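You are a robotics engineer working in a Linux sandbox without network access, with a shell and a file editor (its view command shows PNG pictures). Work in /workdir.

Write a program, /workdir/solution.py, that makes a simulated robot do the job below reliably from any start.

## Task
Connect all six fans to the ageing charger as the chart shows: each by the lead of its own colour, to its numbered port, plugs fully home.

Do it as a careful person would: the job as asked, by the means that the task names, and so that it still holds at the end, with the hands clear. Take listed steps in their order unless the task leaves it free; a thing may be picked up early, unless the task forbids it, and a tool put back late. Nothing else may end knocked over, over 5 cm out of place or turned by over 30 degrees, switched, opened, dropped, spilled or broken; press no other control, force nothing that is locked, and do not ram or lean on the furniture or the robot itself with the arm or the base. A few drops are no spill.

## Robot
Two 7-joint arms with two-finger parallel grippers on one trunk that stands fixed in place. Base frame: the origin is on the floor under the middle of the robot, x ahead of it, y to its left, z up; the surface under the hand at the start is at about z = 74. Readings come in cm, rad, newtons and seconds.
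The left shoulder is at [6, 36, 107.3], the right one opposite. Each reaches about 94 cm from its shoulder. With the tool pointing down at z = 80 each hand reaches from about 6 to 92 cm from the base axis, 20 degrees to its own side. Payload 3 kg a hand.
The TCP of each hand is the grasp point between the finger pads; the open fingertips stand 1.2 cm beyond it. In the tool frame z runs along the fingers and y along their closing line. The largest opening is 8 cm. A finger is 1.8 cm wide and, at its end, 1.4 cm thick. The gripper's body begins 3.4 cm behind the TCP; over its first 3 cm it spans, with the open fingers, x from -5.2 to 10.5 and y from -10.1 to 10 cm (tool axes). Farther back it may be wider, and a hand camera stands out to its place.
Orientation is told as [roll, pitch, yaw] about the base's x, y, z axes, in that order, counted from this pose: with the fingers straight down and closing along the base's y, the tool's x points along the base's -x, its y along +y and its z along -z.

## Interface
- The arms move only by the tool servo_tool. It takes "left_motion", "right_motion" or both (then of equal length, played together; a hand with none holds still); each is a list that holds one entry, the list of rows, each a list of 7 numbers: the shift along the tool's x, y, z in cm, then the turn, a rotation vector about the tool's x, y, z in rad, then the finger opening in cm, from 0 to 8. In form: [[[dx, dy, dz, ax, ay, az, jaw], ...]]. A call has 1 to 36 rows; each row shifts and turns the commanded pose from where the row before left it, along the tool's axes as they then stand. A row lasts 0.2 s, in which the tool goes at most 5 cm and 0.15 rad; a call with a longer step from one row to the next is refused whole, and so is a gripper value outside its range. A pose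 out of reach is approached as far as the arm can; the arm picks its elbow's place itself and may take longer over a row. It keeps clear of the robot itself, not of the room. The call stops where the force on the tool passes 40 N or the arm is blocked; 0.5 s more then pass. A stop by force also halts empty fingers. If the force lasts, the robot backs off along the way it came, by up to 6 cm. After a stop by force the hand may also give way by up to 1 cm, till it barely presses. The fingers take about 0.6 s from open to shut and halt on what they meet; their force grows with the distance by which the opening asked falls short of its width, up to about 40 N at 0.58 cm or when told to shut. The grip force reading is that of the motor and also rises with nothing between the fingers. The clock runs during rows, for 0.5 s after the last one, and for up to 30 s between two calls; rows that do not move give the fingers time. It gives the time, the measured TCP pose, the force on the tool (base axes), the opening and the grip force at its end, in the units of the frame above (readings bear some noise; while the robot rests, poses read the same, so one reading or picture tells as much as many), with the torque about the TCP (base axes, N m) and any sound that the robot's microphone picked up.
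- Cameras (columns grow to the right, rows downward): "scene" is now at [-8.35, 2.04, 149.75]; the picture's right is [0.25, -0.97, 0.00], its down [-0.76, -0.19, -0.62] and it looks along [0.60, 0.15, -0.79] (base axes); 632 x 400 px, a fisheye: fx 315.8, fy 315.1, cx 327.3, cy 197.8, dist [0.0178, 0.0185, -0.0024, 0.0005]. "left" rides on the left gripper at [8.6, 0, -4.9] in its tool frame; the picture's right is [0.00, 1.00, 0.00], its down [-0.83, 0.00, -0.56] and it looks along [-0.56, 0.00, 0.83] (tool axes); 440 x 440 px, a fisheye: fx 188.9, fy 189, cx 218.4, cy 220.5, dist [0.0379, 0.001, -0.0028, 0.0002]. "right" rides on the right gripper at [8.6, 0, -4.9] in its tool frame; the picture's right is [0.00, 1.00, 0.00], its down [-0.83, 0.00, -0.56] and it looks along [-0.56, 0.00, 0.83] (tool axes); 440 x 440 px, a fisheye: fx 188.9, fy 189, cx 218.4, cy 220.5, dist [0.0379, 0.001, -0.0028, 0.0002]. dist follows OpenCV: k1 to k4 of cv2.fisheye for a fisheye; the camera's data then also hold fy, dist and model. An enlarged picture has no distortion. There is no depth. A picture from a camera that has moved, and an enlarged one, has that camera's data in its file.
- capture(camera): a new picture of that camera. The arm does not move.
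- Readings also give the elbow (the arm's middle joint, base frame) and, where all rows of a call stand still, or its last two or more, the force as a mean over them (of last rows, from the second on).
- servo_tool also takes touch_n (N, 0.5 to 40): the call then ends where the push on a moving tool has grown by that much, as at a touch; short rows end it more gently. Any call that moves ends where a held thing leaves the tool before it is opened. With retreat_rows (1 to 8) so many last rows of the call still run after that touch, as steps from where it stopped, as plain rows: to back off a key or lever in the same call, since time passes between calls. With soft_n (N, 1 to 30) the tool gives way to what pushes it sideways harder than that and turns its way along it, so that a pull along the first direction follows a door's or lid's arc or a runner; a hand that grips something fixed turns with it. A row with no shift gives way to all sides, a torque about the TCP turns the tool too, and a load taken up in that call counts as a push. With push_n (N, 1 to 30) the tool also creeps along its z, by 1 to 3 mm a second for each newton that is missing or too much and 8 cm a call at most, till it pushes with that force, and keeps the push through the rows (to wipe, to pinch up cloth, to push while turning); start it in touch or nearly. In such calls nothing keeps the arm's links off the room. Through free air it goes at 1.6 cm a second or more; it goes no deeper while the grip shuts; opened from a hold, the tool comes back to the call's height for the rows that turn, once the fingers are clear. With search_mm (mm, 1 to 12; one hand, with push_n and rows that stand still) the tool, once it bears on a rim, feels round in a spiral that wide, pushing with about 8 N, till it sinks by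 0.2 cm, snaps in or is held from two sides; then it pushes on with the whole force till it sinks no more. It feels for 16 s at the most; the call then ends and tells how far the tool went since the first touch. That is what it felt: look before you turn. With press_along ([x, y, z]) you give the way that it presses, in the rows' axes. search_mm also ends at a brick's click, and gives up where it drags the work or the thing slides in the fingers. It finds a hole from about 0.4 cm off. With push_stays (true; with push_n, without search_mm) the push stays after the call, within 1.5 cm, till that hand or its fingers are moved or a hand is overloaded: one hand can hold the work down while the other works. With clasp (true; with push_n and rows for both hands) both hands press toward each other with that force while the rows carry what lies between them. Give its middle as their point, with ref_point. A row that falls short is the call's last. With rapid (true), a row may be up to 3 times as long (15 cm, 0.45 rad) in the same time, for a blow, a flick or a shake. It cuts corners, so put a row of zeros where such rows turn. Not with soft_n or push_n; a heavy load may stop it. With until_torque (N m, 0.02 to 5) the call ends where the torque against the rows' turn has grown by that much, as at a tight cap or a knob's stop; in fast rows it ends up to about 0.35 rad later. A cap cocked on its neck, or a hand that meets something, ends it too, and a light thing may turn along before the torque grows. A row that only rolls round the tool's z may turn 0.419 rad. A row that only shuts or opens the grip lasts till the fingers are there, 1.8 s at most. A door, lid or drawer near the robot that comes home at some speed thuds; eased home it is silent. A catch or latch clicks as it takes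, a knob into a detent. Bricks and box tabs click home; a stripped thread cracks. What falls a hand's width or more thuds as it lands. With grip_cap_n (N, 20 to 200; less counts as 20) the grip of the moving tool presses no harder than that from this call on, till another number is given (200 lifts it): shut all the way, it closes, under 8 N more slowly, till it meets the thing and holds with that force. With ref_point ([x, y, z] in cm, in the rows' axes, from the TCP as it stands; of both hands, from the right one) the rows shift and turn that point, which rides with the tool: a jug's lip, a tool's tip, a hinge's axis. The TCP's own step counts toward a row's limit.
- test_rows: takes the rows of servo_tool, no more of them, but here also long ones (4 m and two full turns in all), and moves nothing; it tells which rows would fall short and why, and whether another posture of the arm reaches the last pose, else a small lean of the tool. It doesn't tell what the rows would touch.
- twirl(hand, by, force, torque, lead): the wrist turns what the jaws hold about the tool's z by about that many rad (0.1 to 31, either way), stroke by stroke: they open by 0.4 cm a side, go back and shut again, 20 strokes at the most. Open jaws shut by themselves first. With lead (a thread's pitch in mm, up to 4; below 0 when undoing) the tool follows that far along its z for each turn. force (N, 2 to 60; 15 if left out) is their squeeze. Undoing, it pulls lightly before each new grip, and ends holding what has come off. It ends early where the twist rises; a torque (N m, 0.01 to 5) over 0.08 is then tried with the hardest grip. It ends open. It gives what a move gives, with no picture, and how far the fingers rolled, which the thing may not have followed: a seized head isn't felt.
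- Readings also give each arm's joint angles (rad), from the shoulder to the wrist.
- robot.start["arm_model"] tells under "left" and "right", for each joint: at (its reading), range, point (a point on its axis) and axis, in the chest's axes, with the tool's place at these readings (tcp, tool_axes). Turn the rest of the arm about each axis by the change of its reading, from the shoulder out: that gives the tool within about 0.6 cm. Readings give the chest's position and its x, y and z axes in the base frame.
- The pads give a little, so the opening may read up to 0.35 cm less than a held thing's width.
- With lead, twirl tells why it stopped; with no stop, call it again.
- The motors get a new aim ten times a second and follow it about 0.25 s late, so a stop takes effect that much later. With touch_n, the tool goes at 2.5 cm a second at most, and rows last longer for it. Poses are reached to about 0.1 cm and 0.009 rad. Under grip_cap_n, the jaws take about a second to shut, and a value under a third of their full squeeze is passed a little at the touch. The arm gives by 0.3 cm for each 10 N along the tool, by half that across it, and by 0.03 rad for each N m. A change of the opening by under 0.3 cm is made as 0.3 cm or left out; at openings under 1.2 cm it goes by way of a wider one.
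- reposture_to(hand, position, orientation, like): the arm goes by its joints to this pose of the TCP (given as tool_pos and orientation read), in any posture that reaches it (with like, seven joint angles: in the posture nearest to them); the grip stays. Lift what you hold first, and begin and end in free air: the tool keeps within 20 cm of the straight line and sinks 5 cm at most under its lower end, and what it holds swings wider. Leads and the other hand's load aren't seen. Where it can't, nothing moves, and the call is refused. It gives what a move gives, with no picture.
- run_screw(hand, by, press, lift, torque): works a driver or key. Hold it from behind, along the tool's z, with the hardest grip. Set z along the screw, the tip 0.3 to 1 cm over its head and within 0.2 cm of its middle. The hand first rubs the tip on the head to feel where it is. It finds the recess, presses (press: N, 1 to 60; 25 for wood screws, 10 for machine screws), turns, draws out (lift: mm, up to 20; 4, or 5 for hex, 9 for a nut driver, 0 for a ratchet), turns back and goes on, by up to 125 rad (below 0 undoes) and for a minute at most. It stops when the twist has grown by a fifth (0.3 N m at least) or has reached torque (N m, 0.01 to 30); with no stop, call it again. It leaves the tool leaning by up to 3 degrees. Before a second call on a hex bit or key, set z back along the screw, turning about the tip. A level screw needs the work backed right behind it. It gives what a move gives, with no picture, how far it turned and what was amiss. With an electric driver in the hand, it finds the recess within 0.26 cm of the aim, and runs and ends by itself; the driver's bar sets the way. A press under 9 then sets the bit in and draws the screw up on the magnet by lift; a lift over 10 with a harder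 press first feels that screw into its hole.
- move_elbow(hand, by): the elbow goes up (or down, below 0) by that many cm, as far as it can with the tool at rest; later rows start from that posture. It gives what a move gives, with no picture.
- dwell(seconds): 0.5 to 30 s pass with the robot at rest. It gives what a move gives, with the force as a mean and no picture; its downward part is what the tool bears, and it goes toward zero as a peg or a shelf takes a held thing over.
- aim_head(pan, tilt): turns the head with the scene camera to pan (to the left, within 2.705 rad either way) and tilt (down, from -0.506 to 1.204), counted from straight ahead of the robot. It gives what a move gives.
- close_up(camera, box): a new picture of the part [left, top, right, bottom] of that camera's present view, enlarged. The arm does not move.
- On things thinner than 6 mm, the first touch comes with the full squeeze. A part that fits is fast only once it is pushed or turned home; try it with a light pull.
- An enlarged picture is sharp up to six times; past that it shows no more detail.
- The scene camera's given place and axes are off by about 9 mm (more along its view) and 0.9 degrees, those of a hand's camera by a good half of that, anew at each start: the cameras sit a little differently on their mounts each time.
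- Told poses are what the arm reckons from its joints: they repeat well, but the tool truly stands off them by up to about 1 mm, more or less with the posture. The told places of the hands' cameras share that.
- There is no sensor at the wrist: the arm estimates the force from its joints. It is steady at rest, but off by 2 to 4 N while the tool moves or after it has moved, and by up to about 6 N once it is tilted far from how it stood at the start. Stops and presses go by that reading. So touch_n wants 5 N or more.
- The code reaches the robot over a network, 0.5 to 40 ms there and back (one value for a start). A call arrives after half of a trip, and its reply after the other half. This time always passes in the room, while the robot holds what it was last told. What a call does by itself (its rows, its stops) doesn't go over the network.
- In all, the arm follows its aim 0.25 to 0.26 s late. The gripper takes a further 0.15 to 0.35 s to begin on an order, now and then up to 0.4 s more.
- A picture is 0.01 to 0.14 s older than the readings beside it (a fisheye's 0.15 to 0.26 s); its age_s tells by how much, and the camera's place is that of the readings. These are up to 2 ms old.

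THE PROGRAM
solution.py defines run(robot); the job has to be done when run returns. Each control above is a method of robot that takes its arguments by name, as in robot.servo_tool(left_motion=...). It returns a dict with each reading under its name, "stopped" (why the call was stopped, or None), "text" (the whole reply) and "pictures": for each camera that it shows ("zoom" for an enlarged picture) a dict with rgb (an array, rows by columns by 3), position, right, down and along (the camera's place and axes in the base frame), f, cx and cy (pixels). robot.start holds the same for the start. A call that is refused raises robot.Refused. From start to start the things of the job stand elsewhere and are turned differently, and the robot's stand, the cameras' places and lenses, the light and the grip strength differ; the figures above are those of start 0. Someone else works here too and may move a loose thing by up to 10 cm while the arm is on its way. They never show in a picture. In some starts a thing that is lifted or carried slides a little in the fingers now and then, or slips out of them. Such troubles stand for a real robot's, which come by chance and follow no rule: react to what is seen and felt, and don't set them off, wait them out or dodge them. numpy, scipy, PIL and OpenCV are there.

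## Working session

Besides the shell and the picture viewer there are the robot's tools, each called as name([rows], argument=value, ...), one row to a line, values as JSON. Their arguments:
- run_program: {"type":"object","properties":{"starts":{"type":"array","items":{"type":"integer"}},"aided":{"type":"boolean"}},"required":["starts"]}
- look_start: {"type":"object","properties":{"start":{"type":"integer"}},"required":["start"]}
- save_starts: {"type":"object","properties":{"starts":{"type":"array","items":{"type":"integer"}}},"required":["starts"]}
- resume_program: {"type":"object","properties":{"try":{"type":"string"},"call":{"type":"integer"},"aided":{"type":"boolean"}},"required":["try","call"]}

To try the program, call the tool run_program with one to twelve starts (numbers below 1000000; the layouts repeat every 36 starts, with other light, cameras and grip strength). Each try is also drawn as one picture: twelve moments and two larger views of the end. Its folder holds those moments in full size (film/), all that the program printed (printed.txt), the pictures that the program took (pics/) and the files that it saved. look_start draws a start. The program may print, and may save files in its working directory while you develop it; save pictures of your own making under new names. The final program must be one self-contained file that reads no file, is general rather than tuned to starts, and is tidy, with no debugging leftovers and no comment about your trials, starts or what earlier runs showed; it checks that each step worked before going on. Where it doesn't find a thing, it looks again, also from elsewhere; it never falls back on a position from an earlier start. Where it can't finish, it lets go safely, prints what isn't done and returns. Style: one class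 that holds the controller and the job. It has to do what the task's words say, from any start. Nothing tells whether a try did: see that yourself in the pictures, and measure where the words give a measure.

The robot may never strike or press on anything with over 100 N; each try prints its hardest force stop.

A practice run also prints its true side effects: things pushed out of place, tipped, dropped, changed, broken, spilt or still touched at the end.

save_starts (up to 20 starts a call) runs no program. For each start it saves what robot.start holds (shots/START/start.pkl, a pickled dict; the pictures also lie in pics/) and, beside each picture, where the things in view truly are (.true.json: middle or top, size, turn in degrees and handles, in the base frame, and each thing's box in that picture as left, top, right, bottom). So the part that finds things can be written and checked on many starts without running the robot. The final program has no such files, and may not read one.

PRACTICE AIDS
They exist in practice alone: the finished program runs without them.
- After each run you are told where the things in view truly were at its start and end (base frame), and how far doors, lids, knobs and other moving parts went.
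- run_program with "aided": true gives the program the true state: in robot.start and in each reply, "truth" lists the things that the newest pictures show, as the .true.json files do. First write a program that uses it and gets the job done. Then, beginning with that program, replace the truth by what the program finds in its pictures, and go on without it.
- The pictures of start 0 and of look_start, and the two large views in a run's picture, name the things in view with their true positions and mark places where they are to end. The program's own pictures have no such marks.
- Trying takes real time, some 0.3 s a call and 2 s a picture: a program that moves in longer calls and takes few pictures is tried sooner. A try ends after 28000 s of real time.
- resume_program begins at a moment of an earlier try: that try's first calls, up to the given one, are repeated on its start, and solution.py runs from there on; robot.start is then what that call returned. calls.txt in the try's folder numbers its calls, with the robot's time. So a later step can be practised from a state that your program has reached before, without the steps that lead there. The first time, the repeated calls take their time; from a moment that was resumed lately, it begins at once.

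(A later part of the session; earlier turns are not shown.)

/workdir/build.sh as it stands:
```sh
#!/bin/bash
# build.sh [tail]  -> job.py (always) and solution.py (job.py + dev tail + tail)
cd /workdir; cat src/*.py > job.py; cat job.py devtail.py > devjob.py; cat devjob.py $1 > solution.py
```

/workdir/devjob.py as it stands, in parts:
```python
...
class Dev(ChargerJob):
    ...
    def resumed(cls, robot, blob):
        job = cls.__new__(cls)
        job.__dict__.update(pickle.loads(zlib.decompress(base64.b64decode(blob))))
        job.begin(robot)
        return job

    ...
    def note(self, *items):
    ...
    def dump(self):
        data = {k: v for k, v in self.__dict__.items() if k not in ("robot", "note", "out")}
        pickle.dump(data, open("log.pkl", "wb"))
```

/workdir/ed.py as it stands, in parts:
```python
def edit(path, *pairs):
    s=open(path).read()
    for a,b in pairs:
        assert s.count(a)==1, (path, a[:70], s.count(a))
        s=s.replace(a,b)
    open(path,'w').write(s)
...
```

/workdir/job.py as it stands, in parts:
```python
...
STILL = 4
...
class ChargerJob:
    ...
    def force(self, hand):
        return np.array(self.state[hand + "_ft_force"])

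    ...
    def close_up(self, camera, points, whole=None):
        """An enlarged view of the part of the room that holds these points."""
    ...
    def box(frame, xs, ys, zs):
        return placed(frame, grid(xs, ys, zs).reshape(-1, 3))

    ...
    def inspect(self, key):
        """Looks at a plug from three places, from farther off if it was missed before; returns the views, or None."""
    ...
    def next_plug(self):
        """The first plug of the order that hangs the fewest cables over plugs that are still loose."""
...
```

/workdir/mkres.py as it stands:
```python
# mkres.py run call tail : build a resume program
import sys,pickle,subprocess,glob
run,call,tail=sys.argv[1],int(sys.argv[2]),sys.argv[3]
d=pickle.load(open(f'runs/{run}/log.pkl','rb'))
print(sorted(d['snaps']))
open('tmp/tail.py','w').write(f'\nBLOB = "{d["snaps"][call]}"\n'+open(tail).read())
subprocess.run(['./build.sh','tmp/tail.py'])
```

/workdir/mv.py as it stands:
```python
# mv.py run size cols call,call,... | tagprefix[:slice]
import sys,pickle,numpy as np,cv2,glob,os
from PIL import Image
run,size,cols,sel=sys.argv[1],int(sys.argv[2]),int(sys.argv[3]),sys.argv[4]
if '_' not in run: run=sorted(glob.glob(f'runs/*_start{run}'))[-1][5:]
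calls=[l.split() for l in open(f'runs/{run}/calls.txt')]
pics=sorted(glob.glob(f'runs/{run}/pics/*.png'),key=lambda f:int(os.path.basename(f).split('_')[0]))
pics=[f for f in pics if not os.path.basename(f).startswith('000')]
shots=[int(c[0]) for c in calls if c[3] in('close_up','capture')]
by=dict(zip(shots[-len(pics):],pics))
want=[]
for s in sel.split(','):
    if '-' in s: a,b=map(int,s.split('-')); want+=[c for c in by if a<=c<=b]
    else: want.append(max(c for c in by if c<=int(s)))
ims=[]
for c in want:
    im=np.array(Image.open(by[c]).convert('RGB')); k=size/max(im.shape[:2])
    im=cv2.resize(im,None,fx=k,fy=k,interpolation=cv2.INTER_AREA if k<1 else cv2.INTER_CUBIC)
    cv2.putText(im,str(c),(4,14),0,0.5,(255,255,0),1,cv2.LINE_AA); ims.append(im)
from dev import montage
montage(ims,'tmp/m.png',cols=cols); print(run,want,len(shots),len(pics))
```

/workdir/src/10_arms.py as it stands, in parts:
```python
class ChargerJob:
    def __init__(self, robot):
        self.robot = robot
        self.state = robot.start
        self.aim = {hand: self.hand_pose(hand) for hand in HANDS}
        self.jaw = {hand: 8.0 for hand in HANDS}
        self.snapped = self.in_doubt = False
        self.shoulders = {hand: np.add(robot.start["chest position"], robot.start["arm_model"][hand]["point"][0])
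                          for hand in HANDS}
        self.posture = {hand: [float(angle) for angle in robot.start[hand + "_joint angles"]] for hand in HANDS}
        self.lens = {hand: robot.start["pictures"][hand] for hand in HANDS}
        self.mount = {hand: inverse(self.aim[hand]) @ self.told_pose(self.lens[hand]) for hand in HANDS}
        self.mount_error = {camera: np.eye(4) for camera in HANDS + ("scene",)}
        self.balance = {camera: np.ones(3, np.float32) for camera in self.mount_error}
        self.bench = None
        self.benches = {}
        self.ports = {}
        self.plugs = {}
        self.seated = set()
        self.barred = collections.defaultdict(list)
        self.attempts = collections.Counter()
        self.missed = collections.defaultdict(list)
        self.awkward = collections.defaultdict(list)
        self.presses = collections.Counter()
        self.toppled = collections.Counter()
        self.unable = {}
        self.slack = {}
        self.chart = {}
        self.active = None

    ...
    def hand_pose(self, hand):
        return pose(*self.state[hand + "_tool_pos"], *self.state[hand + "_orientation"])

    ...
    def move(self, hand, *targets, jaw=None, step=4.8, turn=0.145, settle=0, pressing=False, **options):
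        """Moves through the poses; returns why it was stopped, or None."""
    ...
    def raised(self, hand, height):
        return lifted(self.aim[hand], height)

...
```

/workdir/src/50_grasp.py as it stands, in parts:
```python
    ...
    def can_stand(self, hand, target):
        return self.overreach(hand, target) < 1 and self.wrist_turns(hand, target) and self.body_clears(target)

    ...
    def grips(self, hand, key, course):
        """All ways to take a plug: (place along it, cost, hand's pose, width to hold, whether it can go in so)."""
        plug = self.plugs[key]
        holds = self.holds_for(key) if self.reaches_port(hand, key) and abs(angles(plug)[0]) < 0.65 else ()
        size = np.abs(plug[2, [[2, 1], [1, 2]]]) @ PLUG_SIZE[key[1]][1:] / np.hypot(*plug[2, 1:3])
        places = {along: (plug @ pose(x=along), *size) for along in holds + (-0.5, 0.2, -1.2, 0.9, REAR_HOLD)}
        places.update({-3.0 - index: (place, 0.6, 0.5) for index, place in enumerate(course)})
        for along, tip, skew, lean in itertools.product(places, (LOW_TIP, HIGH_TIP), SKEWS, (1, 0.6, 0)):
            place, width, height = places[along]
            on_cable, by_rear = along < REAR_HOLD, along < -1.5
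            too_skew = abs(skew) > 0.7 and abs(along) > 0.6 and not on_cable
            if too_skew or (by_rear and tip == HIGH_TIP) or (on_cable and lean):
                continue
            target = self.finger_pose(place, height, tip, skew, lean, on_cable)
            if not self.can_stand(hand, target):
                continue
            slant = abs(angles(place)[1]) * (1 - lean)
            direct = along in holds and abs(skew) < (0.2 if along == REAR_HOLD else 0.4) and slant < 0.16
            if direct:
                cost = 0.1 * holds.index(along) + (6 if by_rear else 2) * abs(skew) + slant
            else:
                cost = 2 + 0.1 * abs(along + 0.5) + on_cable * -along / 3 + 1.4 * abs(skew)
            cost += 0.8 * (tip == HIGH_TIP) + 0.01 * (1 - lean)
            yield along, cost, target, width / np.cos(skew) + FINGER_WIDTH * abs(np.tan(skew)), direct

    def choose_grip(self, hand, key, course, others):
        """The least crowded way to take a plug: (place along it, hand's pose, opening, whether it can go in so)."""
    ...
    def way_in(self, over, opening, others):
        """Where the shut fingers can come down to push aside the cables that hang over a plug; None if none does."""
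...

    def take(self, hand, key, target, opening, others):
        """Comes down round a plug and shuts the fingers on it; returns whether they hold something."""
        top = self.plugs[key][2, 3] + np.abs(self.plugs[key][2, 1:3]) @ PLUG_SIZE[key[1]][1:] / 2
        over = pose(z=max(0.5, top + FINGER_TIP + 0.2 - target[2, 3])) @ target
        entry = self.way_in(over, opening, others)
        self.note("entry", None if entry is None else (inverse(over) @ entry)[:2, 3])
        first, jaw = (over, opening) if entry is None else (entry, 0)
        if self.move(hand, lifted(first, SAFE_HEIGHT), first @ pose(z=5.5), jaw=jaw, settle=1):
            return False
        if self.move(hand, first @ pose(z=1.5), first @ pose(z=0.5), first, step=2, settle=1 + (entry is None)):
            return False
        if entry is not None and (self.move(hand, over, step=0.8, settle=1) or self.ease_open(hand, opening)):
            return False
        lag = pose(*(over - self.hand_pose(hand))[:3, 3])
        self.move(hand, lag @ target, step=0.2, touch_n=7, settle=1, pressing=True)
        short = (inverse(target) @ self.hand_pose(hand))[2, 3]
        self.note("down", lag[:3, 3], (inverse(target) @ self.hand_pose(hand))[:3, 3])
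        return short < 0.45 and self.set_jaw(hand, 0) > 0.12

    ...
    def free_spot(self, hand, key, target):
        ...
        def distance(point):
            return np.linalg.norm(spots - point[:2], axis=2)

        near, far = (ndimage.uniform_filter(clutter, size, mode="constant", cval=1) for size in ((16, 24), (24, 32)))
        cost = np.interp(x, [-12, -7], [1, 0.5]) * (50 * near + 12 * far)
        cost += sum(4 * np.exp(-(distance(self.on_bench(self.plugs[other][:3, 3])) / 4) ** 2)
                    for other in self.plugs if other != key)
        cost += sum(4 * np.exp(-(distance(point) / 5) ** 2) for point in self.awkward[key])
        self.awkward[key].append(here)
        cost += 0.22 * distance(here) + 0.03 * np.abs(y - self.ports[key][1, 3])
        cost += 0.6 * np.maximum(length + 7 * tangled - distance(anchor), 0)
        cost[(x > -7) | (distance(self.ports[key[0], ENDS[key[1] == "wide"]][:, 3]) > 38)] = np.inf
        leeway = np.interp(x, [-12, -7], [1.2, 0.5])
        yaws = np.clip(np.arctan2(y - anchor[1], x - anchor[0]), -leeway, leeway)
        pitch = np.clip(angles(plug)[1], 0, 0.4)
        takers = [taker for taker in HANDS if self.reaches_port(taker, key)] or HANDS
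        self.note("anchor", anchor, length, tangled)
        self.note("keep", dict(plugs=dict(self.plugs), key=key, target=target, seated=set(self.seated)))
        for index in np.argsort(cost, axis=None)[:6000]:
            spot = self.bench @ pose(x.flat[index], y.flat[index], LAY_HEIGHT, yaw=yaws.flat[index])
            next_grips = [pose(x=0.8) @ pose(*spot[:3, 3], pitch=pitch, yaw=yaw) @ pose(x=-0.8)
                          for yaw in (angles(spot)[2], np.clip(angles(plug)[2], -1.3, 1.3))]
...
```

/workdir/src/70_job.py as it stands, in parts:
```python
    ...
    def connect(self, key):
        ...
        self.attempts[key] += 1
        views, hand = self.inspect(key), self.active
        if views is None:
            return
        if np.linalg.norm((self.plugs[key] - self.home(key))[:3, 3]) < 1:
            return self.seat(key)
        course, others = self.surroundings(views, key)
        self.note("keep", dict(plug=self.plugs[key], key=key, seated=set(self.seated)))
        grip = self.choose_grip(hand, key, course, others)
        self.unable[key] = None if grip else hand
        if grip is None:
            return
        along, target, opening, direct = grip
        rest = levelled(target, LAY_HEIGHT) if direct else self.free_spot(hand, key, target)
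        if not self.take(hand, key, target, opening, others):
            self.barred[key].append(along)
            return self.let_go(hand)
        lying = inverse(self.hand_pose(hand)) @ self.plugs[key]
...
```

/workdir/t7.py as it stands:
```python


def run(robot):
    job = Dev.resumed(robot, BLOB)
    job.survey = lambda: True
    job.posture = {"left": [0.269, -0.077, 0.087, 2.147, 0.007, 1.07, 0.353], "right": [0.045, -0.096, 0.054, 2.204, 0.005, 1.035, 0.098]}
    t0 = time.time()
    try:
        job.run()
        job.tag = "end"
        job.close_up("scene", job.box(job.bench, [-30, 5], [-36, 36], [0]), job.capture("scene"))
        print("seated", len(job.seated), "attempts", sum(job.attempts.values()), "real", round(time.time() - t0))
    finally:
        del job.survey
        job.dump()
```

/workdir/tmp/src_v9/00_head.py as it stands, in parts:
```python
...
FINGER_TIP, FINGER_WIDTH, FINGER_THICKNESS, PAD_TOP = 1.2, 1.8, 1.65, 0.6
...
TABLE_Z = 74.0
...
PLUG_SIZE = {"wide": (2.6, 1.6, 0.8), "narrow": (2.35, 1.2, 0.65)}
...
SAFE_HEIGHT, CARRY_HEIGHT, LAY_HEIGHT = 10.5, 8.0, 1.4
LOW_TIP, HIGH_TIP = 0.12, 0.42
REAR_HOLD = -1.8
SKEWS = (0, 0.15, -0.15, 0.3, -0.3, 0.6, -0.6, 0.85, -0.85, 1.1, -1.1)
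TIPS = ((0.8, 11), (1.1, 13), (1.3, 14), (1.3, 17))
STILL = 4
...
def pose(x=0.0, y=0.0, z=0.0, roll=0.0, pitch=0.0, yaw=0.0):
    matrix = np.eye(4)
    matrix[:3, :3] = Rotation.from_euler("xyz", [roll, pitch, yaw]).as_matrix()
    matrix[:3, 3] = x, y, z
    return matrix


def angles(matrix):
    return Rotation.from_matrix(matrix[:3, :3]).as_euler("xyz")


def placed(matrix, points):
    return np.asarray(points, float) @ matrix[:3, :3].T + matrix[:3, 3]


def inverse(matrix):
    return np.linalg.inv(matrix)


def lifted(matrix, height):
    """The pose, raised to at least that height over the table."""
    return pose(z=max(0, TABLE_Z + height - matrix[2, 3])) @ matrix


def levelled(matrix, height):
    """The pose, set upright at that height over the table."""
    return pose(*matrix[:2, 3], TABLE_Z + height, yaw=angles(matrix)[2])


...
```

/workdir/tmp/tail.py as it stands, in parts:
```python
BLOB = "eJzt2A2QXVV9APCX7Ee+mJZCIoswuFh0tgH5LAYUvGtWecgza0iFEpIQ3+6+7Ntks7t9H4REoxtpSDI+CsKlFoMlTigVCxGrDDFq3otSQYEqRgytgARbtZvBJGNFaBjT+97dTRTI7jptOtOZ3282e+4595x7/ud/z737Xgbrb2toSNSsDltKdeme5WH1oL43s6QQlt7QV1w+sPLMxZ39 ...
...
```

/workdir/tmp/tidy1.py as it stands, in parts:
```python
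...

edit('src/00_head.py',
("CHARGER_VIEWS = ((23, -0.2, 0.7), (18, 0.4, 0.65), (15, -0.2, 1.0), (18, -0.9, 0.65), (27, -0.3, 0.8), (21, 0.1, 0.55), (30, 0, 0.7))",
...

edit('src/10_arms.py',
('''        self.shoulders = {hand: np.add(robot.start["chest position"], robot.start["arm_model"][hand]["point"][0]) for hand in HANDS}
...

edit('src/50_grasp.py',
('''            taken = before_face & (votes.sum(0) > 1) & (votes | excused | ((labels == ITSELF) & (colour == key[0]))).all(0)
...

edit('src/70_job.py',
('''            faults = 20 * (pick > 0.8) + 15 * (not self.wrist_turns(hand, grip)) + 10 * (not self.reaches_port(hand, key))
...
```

```bash
cd /workdir && cp -r src tmp/src_v10 && cat > tmp/e1.py <<'EOF'
from ed import *
edit('src/00_head.py', ("REAR_HOLD = -1.8\n", "REAR_HOLD = -1.8\nON_EDGE = 0.65\n"))
edit('src/10_arms.py', ("self.toppled = collections.Counter()", "self.toppled = set()"))
edit('src/50_grasp.py',
 ("abs(angles(plug)[0]) < 0.65 else ()", "abs(angles(plug)[0]) < ON_EDGE else ()"),
 ("""        top = self.plugs[key][2, 3] + np.abs(self.plugs[key][2, 1:3]) @ PLUG_SIZE[key[1]][1:] / 2
        over = pose(z=max(0.5, top + FINGER_TIP + 0.2 - target[2, 3])) @ target
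""", """        over = lifted(pose(z=0.5) @ target, self.top(key) + FINGER_TIP + 0.2)
"""),
 ("""    def take(self, hand, key, target, opening, others):
""", '''    def top(self, key):
        """The height of a loose plug's upper edge over the table."""
        return self.plugs[key][2, 3] - TABLE_Z + np.abs(self.plugs[key][2, 1:3]) @ PLUG_SIZE[key[1]][1:] / 2

    def topple(self, hand, key, course, others):
        """Rolls a plug that stands on edge flat under a fingertip; returns whether there was room for that."""
        level, roll = levelled(self.plugs[key], self.top(key) + FINGER_TIP + 0.5), angles(self.plugs[key])[0]
        bend = sum(placed(inverse(level), place[:3, 3])[1] for place in course[:4])
        side = np.copysign(1, roll if abs(roll) < 1.2 else bend)
        over, sweep = level @ pose(-0.2, -side * 0.9), pose(y=side * 1.6 * PLUG_SIZE[key[1]][1])
        end = levelled(over, FINGER_TIP + PLUG_SIZE[key[1]][2]) @ sweep
        self.note("topple", side, bend, [(self.can_stand(hand, at), self.way_in(at, 0, others) is None) for at in (over, end)])
        if not all(self.can_stand(hand, at) and self.way_in(at, 0, others) is None for at in (over, end)):
            return False
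        if not self.move(hand, lifted(over, SAFE_HEIGHT), over @ pose(z=2), over, jaw=0, step=3, settle=2):
            self.move(hand, levelled(over, FINGER_TIP + 0.5), step=0.2, touch_n=6, settle=1, pressing=True)
            self.move(hand, self.hand_pose(hand) @ sweep, step=0.1, push_n=7, settle=1, pressing=True)
            self.aim[hand] = self.hand_pose(hand)
        self.move(hand, pose(z=1.5) @ self.aim[hand], self.raised(hand, SAFE_HEIGHT), step=1.5)
        return True

    def take(self, hand, key, target, opening, others):
'''),
 ("""        leeway = np.interp(x, [-12, -7], [1.2, 0.5])
""", """        leeway = np.interp(x, [-18, -12, -7], [np.pi if abs(angles(plug)[0]) > ON_EDGE else 1.2, 1.2, 0.5])
"""),
 ("""        cost += 0.6 * np.maximum(length + 7 * tangled - distance(anchor), 0)
""", """        cost += 0.6 * np.maximum(length + 7 * tangled - distance(anchor), 0) + 0.3 * np.maximum(-22 - x, 0)
"""),
)
edit('src/70_job.py',
 ("""        grip = self.choose_grip(hand, key, course, others)
""", """        on_edge = abs(angles(self.plugs[key])[0]) > ON_EDGE
        if on_edge and key not in self.toppled and self.topple(hand, key, course, others):
            return self.toppled.add(key)
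        self.toppled.discard(key)
        grip = self.choose_grip(hand, key, course, others)
"""))
EOF
PYTHONPATH=$PYTHONPATH:. python3 tmp/e1.py && sed -i 's/^    job.survey = lambda: True/    job.survey = lambda: True\n    job.toppled = set()\n    job.attempts.clear()/' t7.py && python3 mkres.py 045_start370 657 t7.py >/dev/null
```

```text
(no output)
```

resume_program(try="runs/045_start370", call=657)

```text
start 370: the program ran to its end; ended at 1071 s after 127 calls; force stops 1, the hardest at 40 N; side effects: none; picture: runs/058_start370/film.png
truly, at the start (base frame, cm): blue charge lead middle [45.5, 21.7, 74.2]; blue wide plug middle [57.1, 13.9, 74.4], turned -116.0 degrees; blue narrow plug middle [58.8, 17.5, 74.4], turned -116.0 degrees; yellow charge lead middle [43.0, 8.3, 74.2]; yellow wide plug middle [56.7, 5.8, 74.4], turned -92.0 degrees; yellow narrow plug middle [56.8, 9.7, 74.4], turned -92.0 degrees; green charge lead middle [44.1, -1.9, 74.3]; green wide plug middle [58.2, -2.3, 74.4], turned -86.0 degrees; green narrow plug middle [57.3, 1.4, 74.4], turned -74.0 degrees; purple charge lead middle [45.0, -8.0, 74.2]; purple wide plug middle [58.2, -9.9, 74.4], turned -93.0 degrees; purple narrow plug middle [57.9, -13.7, 74.4], turned -101.0 degrees; white charge lead middle [44.2, -27.0, 74.2]; white wide plug middle [55.1, -18.4, 74.4], turned -60.0 degrees; white narrow plug middle [57.1, -21.8, 74.4], turned -60.0 degrees; pink charge lead middle [45.5, -41.6, 74.2]
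truly, at the end (base frame, cm): blue charge lead middle [49.5, 8.8, 76.1]; blue wide plug middle [61.7, -3.4, 78.0], turned -94.0 degrees; blue narrow plug middle [61.9, 20.5, 79.0], turned -90.0 degrees; yellow charge lead middle [49.6, 1.8, 75.8]; yellow wide plug middle [61.7, -9.6, 77.9], turned -87.0 degrees; yellow narrow plug middle [61.9, 13.5, 79.0], turned -90.0 degrees; green charge lead middle [50.1, -1.5, 75.7]; green wide plug middle [61.7, -0.5, 78.0], turned -90.0 degrees; green narrow plug middle [61.9, 6.5, 79.0], turned -90.0 degrees; purple charge lead middle [50.2, -14.0, 75.8]; purple wide plug middle [61.8, -15.5, 78.0], turned -90.0 degrees; purple narrow plug middle [61.9, -22.5, 79.0], turned -90.0 degrees; white charge lead middle [49.8, -17.6, 75.7]; white wide plug middle [61.8, -6.5, 78.0], turned -90.0 degrees; white narrow plug middle [61.9, -29.4, 79.0], turned -91.0 degrees; pink charge lead middle [56.5, -27.2, 77.2]
All six fans are connected as the chart shows.
seated 12 attempts 4 real 192
```

```bash
cd /workdir && python3 brief.py -a 058_start370
```

```text
## 058_start370
#657 pink N R s0.96 @-25.1 -8.7 0.8 rpy -1.5 0.1 1.2 [#665 topple -1.0 -2.259 [(True_, True), (True_, True)]] [#667 stop row 6 ( touch 6] [#668 stop row 21 LIMIT None]
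#669 pink N R s0.99 @-25.0 -8.2 0.8 rpy -1.1 0.1 1.2 | g 2.0 -0.5 0.3 INDIRECT anchor -13 -17 18 tangled w0.67 | lay -25.0 3.8 2.1
#690 pink N R s0.98 @-25.2 4.2 0.7 rpy 0.7 0.0 2.0 [#698 topple 1.0 -1.234 [(True_, True), (True_, True)]] [#700 stop row 5 ( touch 6]
#702 pink N R s0.97 @-26.4 3.7 0.5 rpy 0.1 0.0 2.2 | g 0.0 -0.8 0.1 w1.10 | h s0.94 0.65 -0.91 rpy -0.00 -0.01 -0.00 | p 0.07 0.09 24N ok 
     #747 seat purple n s1.00 -0.18 -0.09 0.01 -0.04 -0.02 [press purn 0.08]
```

```bash
cd /workdir && sed -n '1,12p' runs/058_start370/notes.txt | cut -c1-250; awk '$1>=665 && $1<=670' runs/058_start370/calls.txt | cut -c1-400; ls runs/058_start370 runs/058_start370/film
```

```text
880 #657 ===== ('pink', 'narrow') 139.0 132.9
889 #665 inspect ('pink', 'narrow') right 0.958 [-25.126  -8.689   0.806] [-1.469  0.149  1.197]
889 #665 topple -1.0 -2.259 [(np.True_, True), (np.True_, True)]
895 #667 stopped stopped in row 6 ( touch 6
899 #668 stopped stopped in row 21  LIMIT None
901 #669 ===== ('pink', 'narrow') 138.98 138.79
910 #677 inspect ('pink', 'narrow') right 0.986 [-24.962  -8.157   0.832] [-1.133  0.093  1.223]
910 #677 grip (np.float64(2.0), -0.5, np.float64(0.32), np.float64(1.9), False, array([1.133, 0.   , 0.   ]))
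914 #679 anchor [-13.25 -17.25] 18.0 True
914 #679 entry None
920 #682 down [-0.025 -0.025  0.013] [ 0.02  -0.041 -0.005]
921 #683 took 0.67 [ 0.479  0.    -0.634]
665 889.0 s close_up
666 892.9 s servo_tool
667 894.6 s servo_tool
668 899.3 s servo_tool
669 901.0 s servo_tool
670 904.3 s servo_tool
runs/058_start370:
calls.txt
film
film.png
log.pkl
notes.txt
pics
printed.txt
solution.py

runs/058_start370/film:
00_880s.png
01_880s.png
02_928s.png
03_928s.png
04_981s.png
05_981s.png
06_1033s.png
07_1033s.png
08_1071s.png
09_1071s.png
10_1071s.png
11_1071s.png
```

```bash
cd /workdir && cat > t13.py <<'EOF'


def topple(self, hand, key, side, mode):
    level, roll = levelled(self.plugs[key], self.top(key) + FINGER_TIP + 0.5), angles(self.plugs[key])[0]
    _, width, height = PLUG_SIZE[key[1]]
    over = level @ pose(-0.2, -side * 0.9)
    self.move(hand, lifted(over, SAFE_HEIGHT), over @ pose(z=2), over, jaw=0, step=3, settle=2)
    self.move(hand, levelled(over, FINGER_TIP + 0.5), step=0.2, touch_n=6, settle=1, pressing=True)
    self.note("touch", self.hand_pose(hand)[2, 3] - TABLE_Z - FINGER_TIP, self.force(hand))
    start = levelled(self.hand_pose(hand), FINGER_TIP + 0.1)
    radius, slant = np.hypot(width, height) - 0.4, np.arctan2(height - 0.3, width - 0.3)
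    for turn in np.linspace(0, np.pi / 2, 7)[1:]:
        if mode:
            at = start @ pose(0, side * (radius * (np.sin(turn - slant) + np.sin(slant)) + 0.4 * turn), radius * np.cos(turn - slant))
            self.move(hand, at, step=0.1, touch_n=15, settle=1, pressing=True)
        else:
            self.aim[hand] = self.hand_pose(hand)
            self.move(hand, self.aim[hand] @ pose(y=side * 1.6 * width / 6), step=0.1, push_n=7, settle=1, pressing=True)
        self.note("rolled", (inverse(start) @ self.hand_pose(hand))[:3, 3], self.force(hand))
        self.close_up(hand, self.box(self.plugs[key], [-4, 2], [-3, 3], [0]))
    self.aim[hand] = self.hand_pose(hand)
    self.move(hand, pose(z=1.5) @ self.aim[hand], self.raised(hand, SAFE_HEIGHT), step=1.5)


def run(robot):
    job = Dev.resumed(robot, BLOB)
    job.posture = {"left": [0.269, -0.077, 0.087, 2.147, 0.007, 1.07, 0.353], "right": [0.045, -0.096, 0.054, 2.204, 0.005, 1.035, 0.098]}
    key = job.next_plug()
    try:
        for how in HOW + (None,):
            job.note("=====", key)
            if job.inspect(key) is None or how is None or abs(angles(job.plugs[key])[0]) < 0.3:
                break
            job.note("how", how)
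            topple(job, job.active, key, *how)
    finally:
        job.dump()


HOW = ((-1, 0), (1, 1), (-1, 1))
EOF
python3 mkres.py 045_start370 657 t13.py >/dev/null
```

```text
(no output)
```

resume_program(try="runs/045_start370", call=657)

```text
start 370: the program ran to its end; ended at 967 s after 77 calls; force stops 0; side effects: none; picture: runs/059_start370/film.png
truly, at the start (base frame, cm): blue charge lead middle [45.5, 21.7, 74.2]; blue wide plug middle [57.1, 13.9, 74.4], turned -116.0 degrees; blue narrow plug middle [58.8, 17.5, 74.4], turned -116.0 degrees; yellow charge lead middle [43.0, 8.3, 74.2]; yellow wide plug middle [56.7, 5.8, 74.4], turned -92.0 degrees; yellow narrow plug middle [56.8, 9.7, 74.4], turned -92.0 degrees; green charge lead middle [44.1, -1.9, 74.3]; green wide plug middle [58.2, -2.3, 74.4], turned -86.0 degrees; green narrow plug middle [57.3, 1.4, 74.4], turned -74.0 degrees; purple charge lead middle [45.0, -8.0, 74.2]; purple wide plug middle [58.2, -9.9, 74.4], turned -93.0 degrees; purple narrow plug middle [57.9, -13.7, 74.4], turned -101.0 degrees; white charge lead middle [44.2, -27.0, 74.2]; white wide plug middle [55.1, -18.4, 74.4], turned -60.0 degrees; white narrow plug middle [57.1, -21.8, 74.4], turned -60.0 degrees; pink charge lead middle [45.5, -41.6, 74.2]
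truly, at the end (base frame, cm): blue charge lead middle [49.5, 8.8, 76.1]; blue wide plug middle [61.7, -3.4, 78.0], turned -94.0 degrees; blue narrow plug middle [61.9, 20.5, 79.0], turned -90.0 degrees; yellow charge lead middle [49.6, 1.8, 75.8]; yellow wide plug middle [61.7, -9.6, 77.9], turned -87.0 degrees; yellow narrow plug middle [61.9, 13.5, 79.0], turned -90.0 degrees; green charge lead middle [50.1, -1.5, 75.7]; green wide plug middle [61.7, -0.5, 78.0], turned -90.0 degrees; green narrow plug middle [61.9, 6.5, 79.0], turned -90.0 degrees; purple charge lead middle [50.1, -14.0, 75.9]; purple wide plug middle [61.8, -15.5, 78.0], turned -90.0 degrees; purple narrow plug middle [61.7, -22.6, 79.0], turned -90.0 degrees; white charge lead middle [49.6, -18.3, 75.9]; white wide plug middle [61.8, -6.5, 78.0], turned -90.0 degrees; pink charge lead middle [48.5, -21.6, 76.0]; pink wide plug middle [61.7, -12.5, 78.0], turned -90.0 degrees
```

```bash
cd /workdir && cat runs/059_start370/notes.txt | cut -c1-200;  python3 mv.py 059_start370 300 6 668-680,690-702,712-724
```

```text
880 #657 ===== ('pink', 'narrow') 139.0 132.9
889 #665 inspect ('pink', 'narrow') right 0.957 [-25.125  -8.687   0.801] [-1.475  0.154  1.194]
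889 #665 how (-1, 0)
894 #667 stopped stopped in row 7 ( touch 6
894 #667 touch 1.23 [ 0.2 -0.9  2.9]
896 #668 rolled [ 0.015 -0.284  1.23 ] [-1.2  1.2  7.1]
898 #670 rolled [-0.009 -0.745  1.26 ] [-1.  -1.9  8.7]
899 #672 rolled [-0.05  -1.105  1.23 ] [1.4 0.  5.9]
901 #674 rolled [-0.047 -1.415  1.12 ] [2.8 0.2 5.6]
902 #676 rolled [-0.065 -1.615  0.73 ] [ 0.2 -0.7  1.2]
904 #678 rolled [-0.039 -1.734  0.64 ] [-4.8  0.9  7.3]
905 #680 ===== ('pink', 'narrow') 138.98 138.79
915 #688 inspect ('pink', 'narrow') right 1.0 [-24.882  -8.359   0.805] [-1.181  0.077  1.182]
915 #688 how (1, 1)
920 #690 stopped stopped in row 6 ( touch 6
920 #690 touch 1.36 [ 1.2 -0.9  1.5]
922 #691 rolled [0.016 0.277 1.1  ] [-1.1 -0.9  7.5]
924 #693 rolled [-0.006  0.462  1.16 ] [ 2.7 -2.6  8.5]
925 #695 rolled [0.018 0.905 1.25 ] [ 2.7 -2.9 12.8]
927 #697 rolled [0.019 1.456 1.16 ] [-3.3 -2.2 16.2]
928 #699 rolled [-0.008  1.629  0.64 ] [-1.6 -1.2  4.4]
930 #701 rolled [-0.008  1.629  0.64 ] [ 2.6 -4.6  9.2]
931 #703 ===== ('pink', 'narrow') 138.98 138.81
941 #711 inspect ('pink', 'narrow') right 0.903 [-24.922  -8.217   0.671] [-1.459  0.043  1.235]
941 #711 how (-1, 1)
946 #713 stopped stopped in row 6 ( touch 6
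946 #713 touch 1.22 [ 0.6 -0.4  2.2]
948 #714 rolled [-0.006 -0.256  1.22 ] [-1.7  0.5  6.3]
949 #716 rolled [-0.032 -0.785  1.26 ] [-0.9 -1.1  9.6]
951 #718 rolled [-0.016 -1.256  1.19 ] [ 2.6 -3.5  9.3]
952 #720 rolled [-0.049 -1.373  0.76 ] [ 0.7 -1.3  2. ]
954 #722 rolled [ 0.006 -1.651  0.65 ] [-1.7  1.6  4.6]
955 #724 rolled [ 0.007 -1.746  0.64 ] [-7.2  1.7 10.6]
957 #726 ===== ('pink', 'narrow') 138.98 138.6
967 #734 inspect ('pink', 'narrow') right 1.0 [-24.848  -7.89    0.759] [-1.219  0.028  1.245]
059_start370 [669, 671, 673, 675, 677, 679, 692, 694, 696, 698, 700, 702, 715, 717, 719, 721, 723] 210 35
```

View /workdir/tmp/m.png

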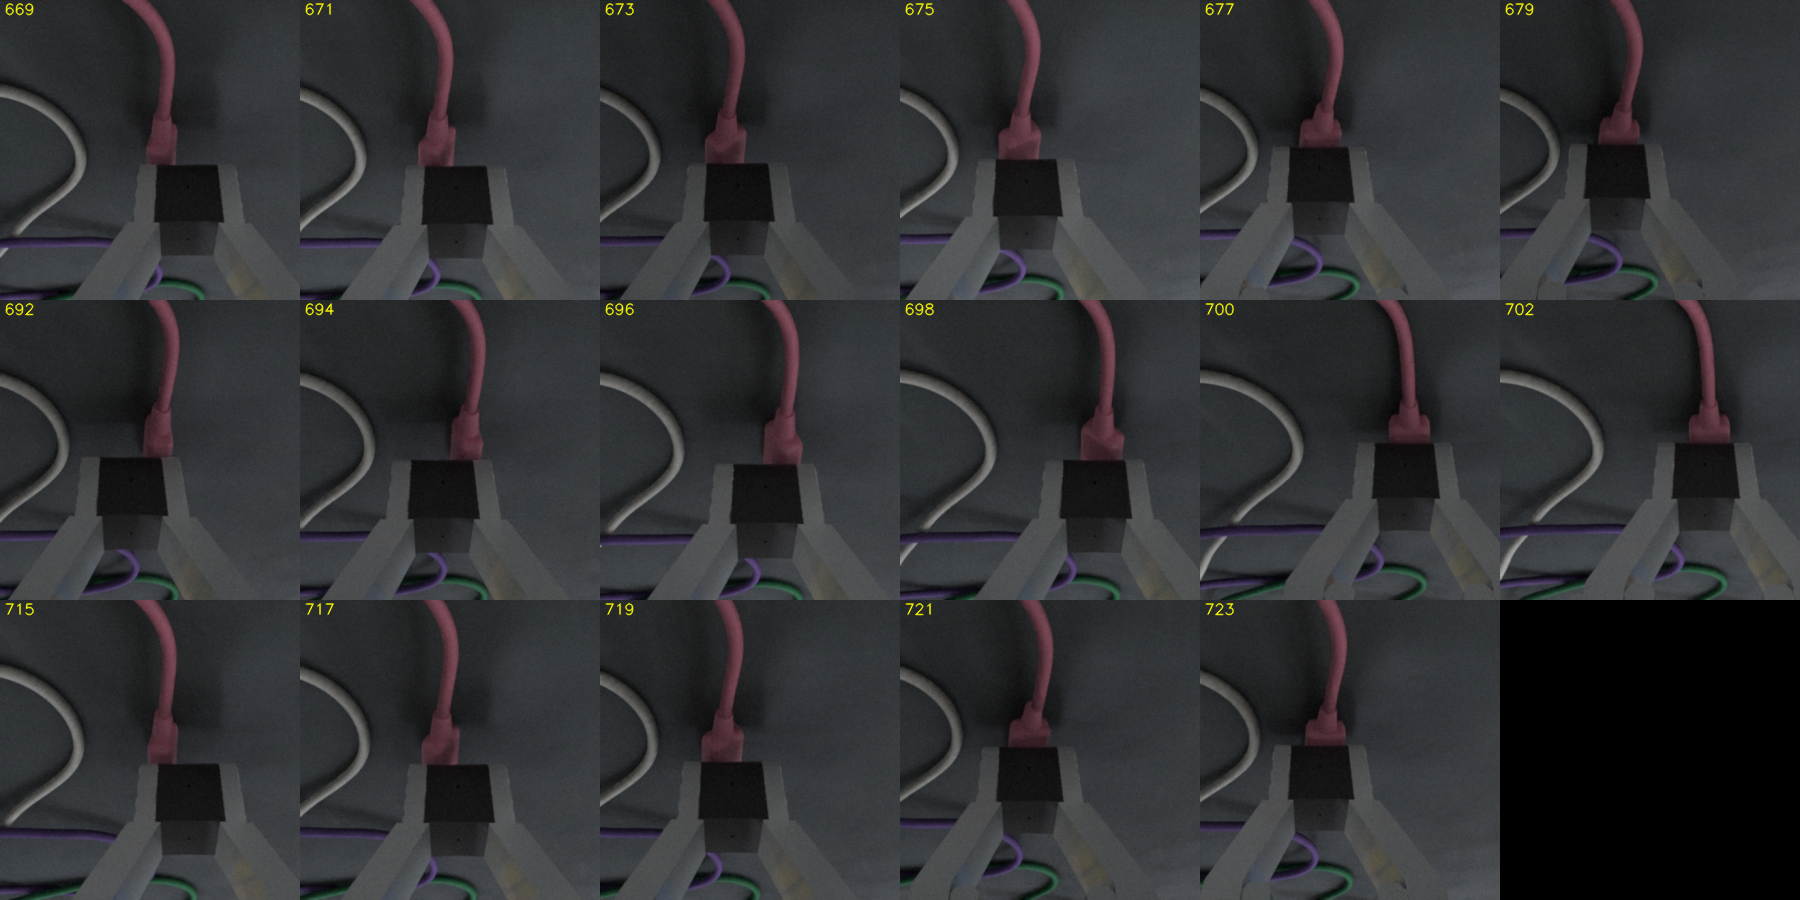

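```bash
cd /workdir && cat > tmp/e1.py <<'EOF'
from ed import *
edit('src/50_grasp.py',
 ("""        over, sweep = level @ pose(-0.2, -side * 0.9), pose(y=side * 1.6 * PLUG_SIZE[key[1]][1])
        end = levelled(over, FINGER_TIP + PLUG_SIZE[key[1]][2]) @ sweep
""", """        _, width, height = PLUG_SIZE[key[1]]
        over = level @ pose(-0.2, -side * 0.9)
        end = levelled(over, FINGER_TIP + height - 0.15) @ pose(y=side * 1.45 * width)
"""),
 ("""            self.move(hand, self.hand_pose(hand) @ sweep, step=0.1, push_n=7, settle=1, pressing=True)
            self.aim[hand] = self.hand_pose(hand)
""", """            pressed = self.aim[hand] @ pose(z=-0.15)
            brink = pressed @ pose(y=side * 0.8 * width)
            self.move(hand, pressed, brink, end, step=0.1, touch_n=22, settle=STILL, pressing=True)
            self.note("toppled", (inverse(end) @ self.hand_pose(hand))[:3, 3], self.force(hand))
"""),
)
EOF
PYTHONPATH=$PYTHONPATH:. python3 tmp/e1.py && python3 mkres.py 045_start379 450 t7.py >/dev/null
```

```text
(no output)
```

resume_program(try="runs/045_start379", call=450)

```text
start 379: the program ran to its end; ended at 1157 s after 385 calls; force stops 0; side effects: none; picture: runs/060_start379/film.png
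truly, at the start (base frame, cm): blue charge lead middle [45.2, 13.5, 74.2]; blue wide plug middle [58.3, 8.8, 74.4], turned -101.0 degrees; blue narrow plug middle [59.1, 12.8, 74.4], turned -101.0 degrees; yellow charge lead middle [53.4, 13.4, 74.3]; yellow wide plug middle [67.0, 14.2, 74.4], turned -79.0 degrees; yellow narrow plug middle [66.2, 18.2, 74.4], turned -79.0 degrees; green charge lead middle [57.5, -0.3, 74.3]; green wide plug middle [69.7, 6.3, 74.4], turned -54.0 degrees; green narrow plug middle [67.3, 9.5, 74.4], turned -54.0 degrees; purple charge lead middle [52.4, -3.1, 74.3]; purple wide plug middle [66.2, -5.0, 74.4], turned -106.0 degrees; purple narrow plug middle [65.1, -9.0, 74.4], turned -105.0 degrees; white charge lead middle [48.2, -15.9, 74.3]; white wide plug middle [62.1, -13.0, 74.4], turned -88.0 degrees; white narrow plug middle [61.8, -16.9, 74.4], turned -90.0 degrees; pink charge lead middle [47.8, -19.5, 74.3]
truly, at the end (base frame, cm): blue charge lead middle [62.4, 10.4, 76.3]; blue wide plug middle [71.7, 1.5, 78.0], turned -90.0 degrees; blue narrow plug middle [71.9, 25.4, 79.0], turned -89.0 degrees; yellow charge lead middle [61.9, 11.0, 76.1]; yellow wide plug middle [71.7, -4.5, 78.0], turned -91.0 degrees; yellow narrow plug middle [71.9, 18.5, 79.0], turned -90.0 degrees; green charge lead middle [59.9, 10.0, 75.6]; green wide plug middle [71.7, 4.5, 78.0], turned -90.0 degrees; green narrow plug middle [71.9, 11.5, 79.0], turned -90.0 degrees; purple charge lead middle [59.7, -9.9, 75.5]; purple wide plug middle [71.7, -10.5, 78.0], turned -89.0 degrees; purple narrow plug middle [71.9, -17.5, 79.0], turned -90.0 degrees; white charge lead middle [59.6, -13.4, 75.9]; white wide plug middle [71.7, -1.4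, 78.0], turned -94.0 degrees; white narrow plug middle [71.9, -24.6, 79.0], turned -90.0 degrees; pink charge lead middle [60.5, -20.6, 76.0]
All six fans are connected as the chart shows.
seated 12 attempts 9 real 602
```

```bash
cd /workdir && python3 brief.py -a 060_start379
```

```text
## 060_start379
#450 pink W R s1.00 @-6.5 -40.9 0.8 rpy 1.5 0.0 -0.4 [#458 topple 1.0 4.334 [(True_, True), (True_, True)]] [#460 stop row 6 ( touch 6] [#461 toppled [ 0.023 -0.124 0.22 ] [-3.4 -4.8 7.7]]
#462 pink W R s0.99 @-5.7 -39.9 0.9 rpy 0.1 0.3 -0.7 | g 0.0 -1.8 1.1 w1.52 | h s0.97 1.73 -0.84 rpy 0.00 -0.01 -0.02 | p 0.05 0.06 19N ok
#491 yellow W L s1.00 @-4.0 17.0 0.4 rpy -0.0 0.0 0.8 | g 5.2 -7.0 0.1 INDIRECT skew-0.3 anchor -16 10 14 w0.16 unhook-4.5 | lay -15.0 25.1 0.8 [PADS 0.00 0.23] [PADS 0.00 0.24]
#537 green N L s0.99 @-10.2 15.3 0.6 rpy 0.0 0.2 0.9 | g 0.0 -0.8 0.6 w1.08 | h s1.00 0.74 -0.97 rpy -0.00 -0.02 0.00 | p 0.12 0.12 19N ok
#565 green W L s0.89 @-9.7 24.8 0.5 rpy 0.0 0.1 0.7 | g 2.1 0.2 0.2 INDIRECT anchor -12 24 2 entry 0.0 3.5 w1.52 unhook-1.2 | lay -15.2 27.9 1.2 [PADS 0.22 0.00]
#614 green W L s1.00 @-14.8 28.3 0.5 rpy 0.0 0.0 1.3 | g 0.0 -1.8 0.2 w1.52 | h s0.97 1.92 -0.88 rpy 0.01 -0.00 0.03 | p -0.18 -0.13 21N ok
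#644 yellow W R s1.00 @-9.6 19.8 1.0 rpy -0.0 0.4 1.9 | g 2.2 -0.5 0.9 INDIRECT skew0.1 anchor -21 11 18 entry 0.5 1.0 w1.48 | lay -13.5 25.6 1.1 [PADS 0.22 0.00]
#698 yellow W R s1.00 @-13.0 26.5 0.6 rpy -0.0 0.2 1.6 | g 2.1 -1.2 0.5 INDIRECT anchor -22 12 18 w1.52 | lay -16.4 28.2 1.2 [PADS 0.22 0.00]
#740 yellow W L s1.00 @-15.8 29.3 0.6 rpy -0.0 0.1 1.7 | g 0.9 -1.8 0.5 skew-0.1 w1.52 | h s1.00 1.95 -0.96 rpy -0.01 -0.01 0.20 | p 0.02 0.03 17N ok [press grew 0.01] [press purw -0.63]
```

```bash
cd /workdir && grep -n "pads\|seat ('purple', 'wide')\|pressing\|push " runs/060_start379/notes.txt | cut -c1-200; tail -42 runs/060_start379/notes.txt | cut -c1-200
```

```text
22:648 #486 push [np.float64(0.05422652911045228), np.float64(19.198864609918378)] [ 0.056  0.036 -0.16 ] [-13.4   0.2  -1.7] snap
23:654 #491 pads [0. 0.]
33:690 #514 pads [0.    0.227]
34:695 #517 pads [0.    0.243]
35:701 #520 pads [0. 0.]
41:719 #533 seat ('purple', 'wide') 1.0 [-0.003 -0.005  0.056] [ 0.058 -0.035  0.085]
60:759 #561 push [np.float64(0.12038612652544738), np.float64(19.099735350059994)] [ 0.121 -0.019 -0.009] [-19.1  -0.5   4.1] snap
61:763 #565 pads [0.011 0.   ]
71:801 #594 pads [0.219 0.   ]
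72:806 #597 pads [0. 0.]
79:825 #610 seat ('purple', 'wide') 1.0 [ 0.023 -0.002  0.058] [ 0.048 -0.026  0.083]
99:867 #639 push [np.float64(-0.1783653735771647), np.float64(20.90261740203149)] [-0.128  0.005 -0.101] [-20.9   5.    1.7] snap
100:872 #644 pads [0. 0.]
110:920 #677 pads [0.216 0.   ]
111:925 #680 pads [0. 0.]
119:950 #694 seat ('purple', 'wide') 1.0 [0.009 0.    0.04 ] [ 0.052 -0.026  0.084]
132:984 #719 pads [0.216 0.   ]
133:990 #722 pads [0. 0.]
141:1015 #736 seat ('purple', 'wide') 1.0 [0.025 0.008 0.001] [ 0.052 -0.033  0.084]
161:1057 #765 push [np.float64(0.018503198508940544), np.float64(17.30293232900452)] [ 0.026 -0.033 -0.003] [-12.8   0.6   1.8] snap
162:1062 #770 pads [0. 0.]
170:1080 #783 seat ('purple', 'wide') 1.0 [ 0.011 -0.012  0.023] [ 0.057 -0.026  0.084]
175:1096 #792 pressing ('green', 'wide')
181:1102 #797 push [np.float64(0.012346586049323519), np.float64(15.500207493349812)] [ 0.012 -0.019 -0.061] [-15.5   0.4   0.4] None
182:1107 #802 pads [0. 0.]
183:1118 #807 pressing ('purple', 'wide')
186:1122 #809 push [np.float64(-0.6341157802730641), np.float64(13.80025563513561)] [-0.634  0.096 -0.133] [-13.8   0.5   0.1] None
187:1126 #814 pads [0. 0.]
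195:1149 #828 seat ('purple', 'wide') 1.0 [ 0.058  0.007 -0.019] [-0.012 -0.01   0.012]
1055 #763 step 0.1 [-0.476 -0.075  0.002] 0.008 [-12.2   3.8   2.2] False
1056 #764 step 0.35 [-0.362 -0.082 -0.027] 0.009 [-17.3   5.6   4.2] False
1057 #765 step 0.6 [ 0.026 -0.033 -0.003] 0.007 [-12.8   0.6   1.8] True
1057 #765 push [np.float64(0.018503198508940544), np.float64(17.30293232900452)] [ 0.026 -0.033 -0.003] [-12.8   0.6   1.8] snap
1062 #770 pads [0. 0.]
1066 #774 seat ('blue', 'narrow') 1.0 [ 0.117 -0.094 -0.038] [ 0.077 -0.027  0.001]
1066 #774 seat ('yellow', 'narrow') 1.0 [ 0.056 -0.054 -0.054] [-0.032 -0.012 -0.01 ]
1066 #774 seat ('green', 'narrow') 1.0 [ 0.059 -0.012  0.047] [-0.058 -0.001 -0.005]
1071 #778 seat ('green', 'wide') 0.99 [-0.049  0.058  0.005] [-0.044 -0.01  -0.102]
1071 #778 seat ('white', 'wide') 1.0 [ 0.033  0.041 -0.031] [-0.005 -0.003 -0.07 ]
1071 #778 seat ('blue', 'wide') 1.0 [ 0.074  0.013 -0.052] [-0.01   0.017 -0.002]
1080 #783 seat ('pink', 'wide') 0.967 [ 0.067  0.009 -0.072] [-0.005  0.016  0.021]
1080 #783 seat ('purple', 'wide') 1.0 [ 0.011 -0.012  0.023] [ 0.057 -0.026  0.084]
1080 #783 seat ('yellow', 'wide') 1.0 [ 0.064 -0.037  0.003] [ 0.023  0.019 -0.01 ]
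1085 #787 seat ('white', 'narrow') 1.0 [ 0.031 -0.057 -0.029] [-0.055 -0.017  0.012]
1085 #787 seat ('purple', 'narrow') 1.0 [ 0.038 -0.013  0.087] [ 0.026 -0.036 -0.014]
1085 #787 seat ('pink', 'narrow') 1.0 [ 0.041 -0.019  0.074] [-0.007 -0.025  0.018]
1096 #792 pressing ('green', 'wide')
1098 #793 step -0.25 [-0.468 -0.079 -0.031] 0.002 [ 0.6 -3.4  2.4] False
1099 #794 step 0.0 [-0.218  0.021  0.019] 0.002 [-0.9 -2.1  0. ] False
1100 #795 step 0.25 [-0.118 -0.019 -0.071] 0.005 [-4.3 -1.   1.8] False
1101 #796 step 0.5 [-0.038 -0.019 -0.031] 0.007 [-9.  -0.5 -1.1] False
1102 #797 step 0.75 [ 0.012 -0.019 -0.061] 0.011 [-15.5   0.4   0.4] False
1102 #797 push [np.float64(0.012346586049323519), np.float64(15.500207493349812)] [ 0.012 -0.019 -0.061] [-15.5   0.4   0.4] None
1107 #802 pads [0. 0.]
1118 #807 pressing ('purple', 'wide')
1120 #808 step -0.25 [-0.664  0.076 -0.153] 0.009 [-9.   0.   0.3] False
1122 #809 step 0.0 [-0.634  0.096 -0.133] 0.014 [-13.8   0.5   0.1] False
1122 #809 push [np.float64(-0.6341157802730641), np.float64(13.80025563513561)] [-0.634  0.096 -0.133] [-13.8   0.5   0.1] None
1126 #814 pads [0. 0.]
1135 #819 seat ('blue', 'narrow') 1.0 [ 0.108 -0.11   0.019] [ 0.041 -0.031 -0.005]
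1135 #819 seat ('yellow', 'narrow') 1.0 [ 0.059 -0.021 -0.039] [-0.049 -0.016 -0.008]
1135 #819 seat ('green', 'narrow') 1.0 [0.057 0.004 0.024] [-0.031 -0.001 -0.009]
1139 #823 seat ('green', 'wide') 0.903 [ 0.108 -0.011 -0.03 ] [-0.029 -0.021 -0.002]
1139 #823 seat ('white', 'wide') 1.0 [ 0.024  0.034 -0.024] [-0.002 -0.003 -0.069]
1139 #823 seat ('blue', 'wide') 1.0 [ 0.069  0.002 -0.059] [-0.006  0.019  0.001]
1149 #828 seat ('pink', 'wide') 0.978 [ 0.056  0.026 -0.068] [-0.016  0.018  0.02 ]
1149 #828 seat ('purple', 'wide') 1.0 [ 0.058  0.007 -0.019] [-0.012 -0.01   0.012]
1149 #828 seat ('yellow', 'wide') 1.0 [ 0.056 -0.019 -0.011] [ 0.025  0.029 -0.009]
1154 #832 seat ('white', 'narrow') 1.0 [ 0.039 -0.055 -0.095] [-0.027 -0.013  0.006]
1154 #832 seat ('purple', 'narrow') 1.0 [0.039 0.038 0.037] [ 0.04  -0.043 -0.018]
1154 #832 seat ('pink', 'narrow') 1.0 [ 0.055 -0.063 -0.022] [-0.022 -0.008  0.005]
```

```bash
cd /workdir && python3 mv.py 060_start379 420 4 514,517,520,594,597,677,680,719
```

```text
060_start379 [514, 517, 520, 594, 597, 677, 680, 719] 233 113
```

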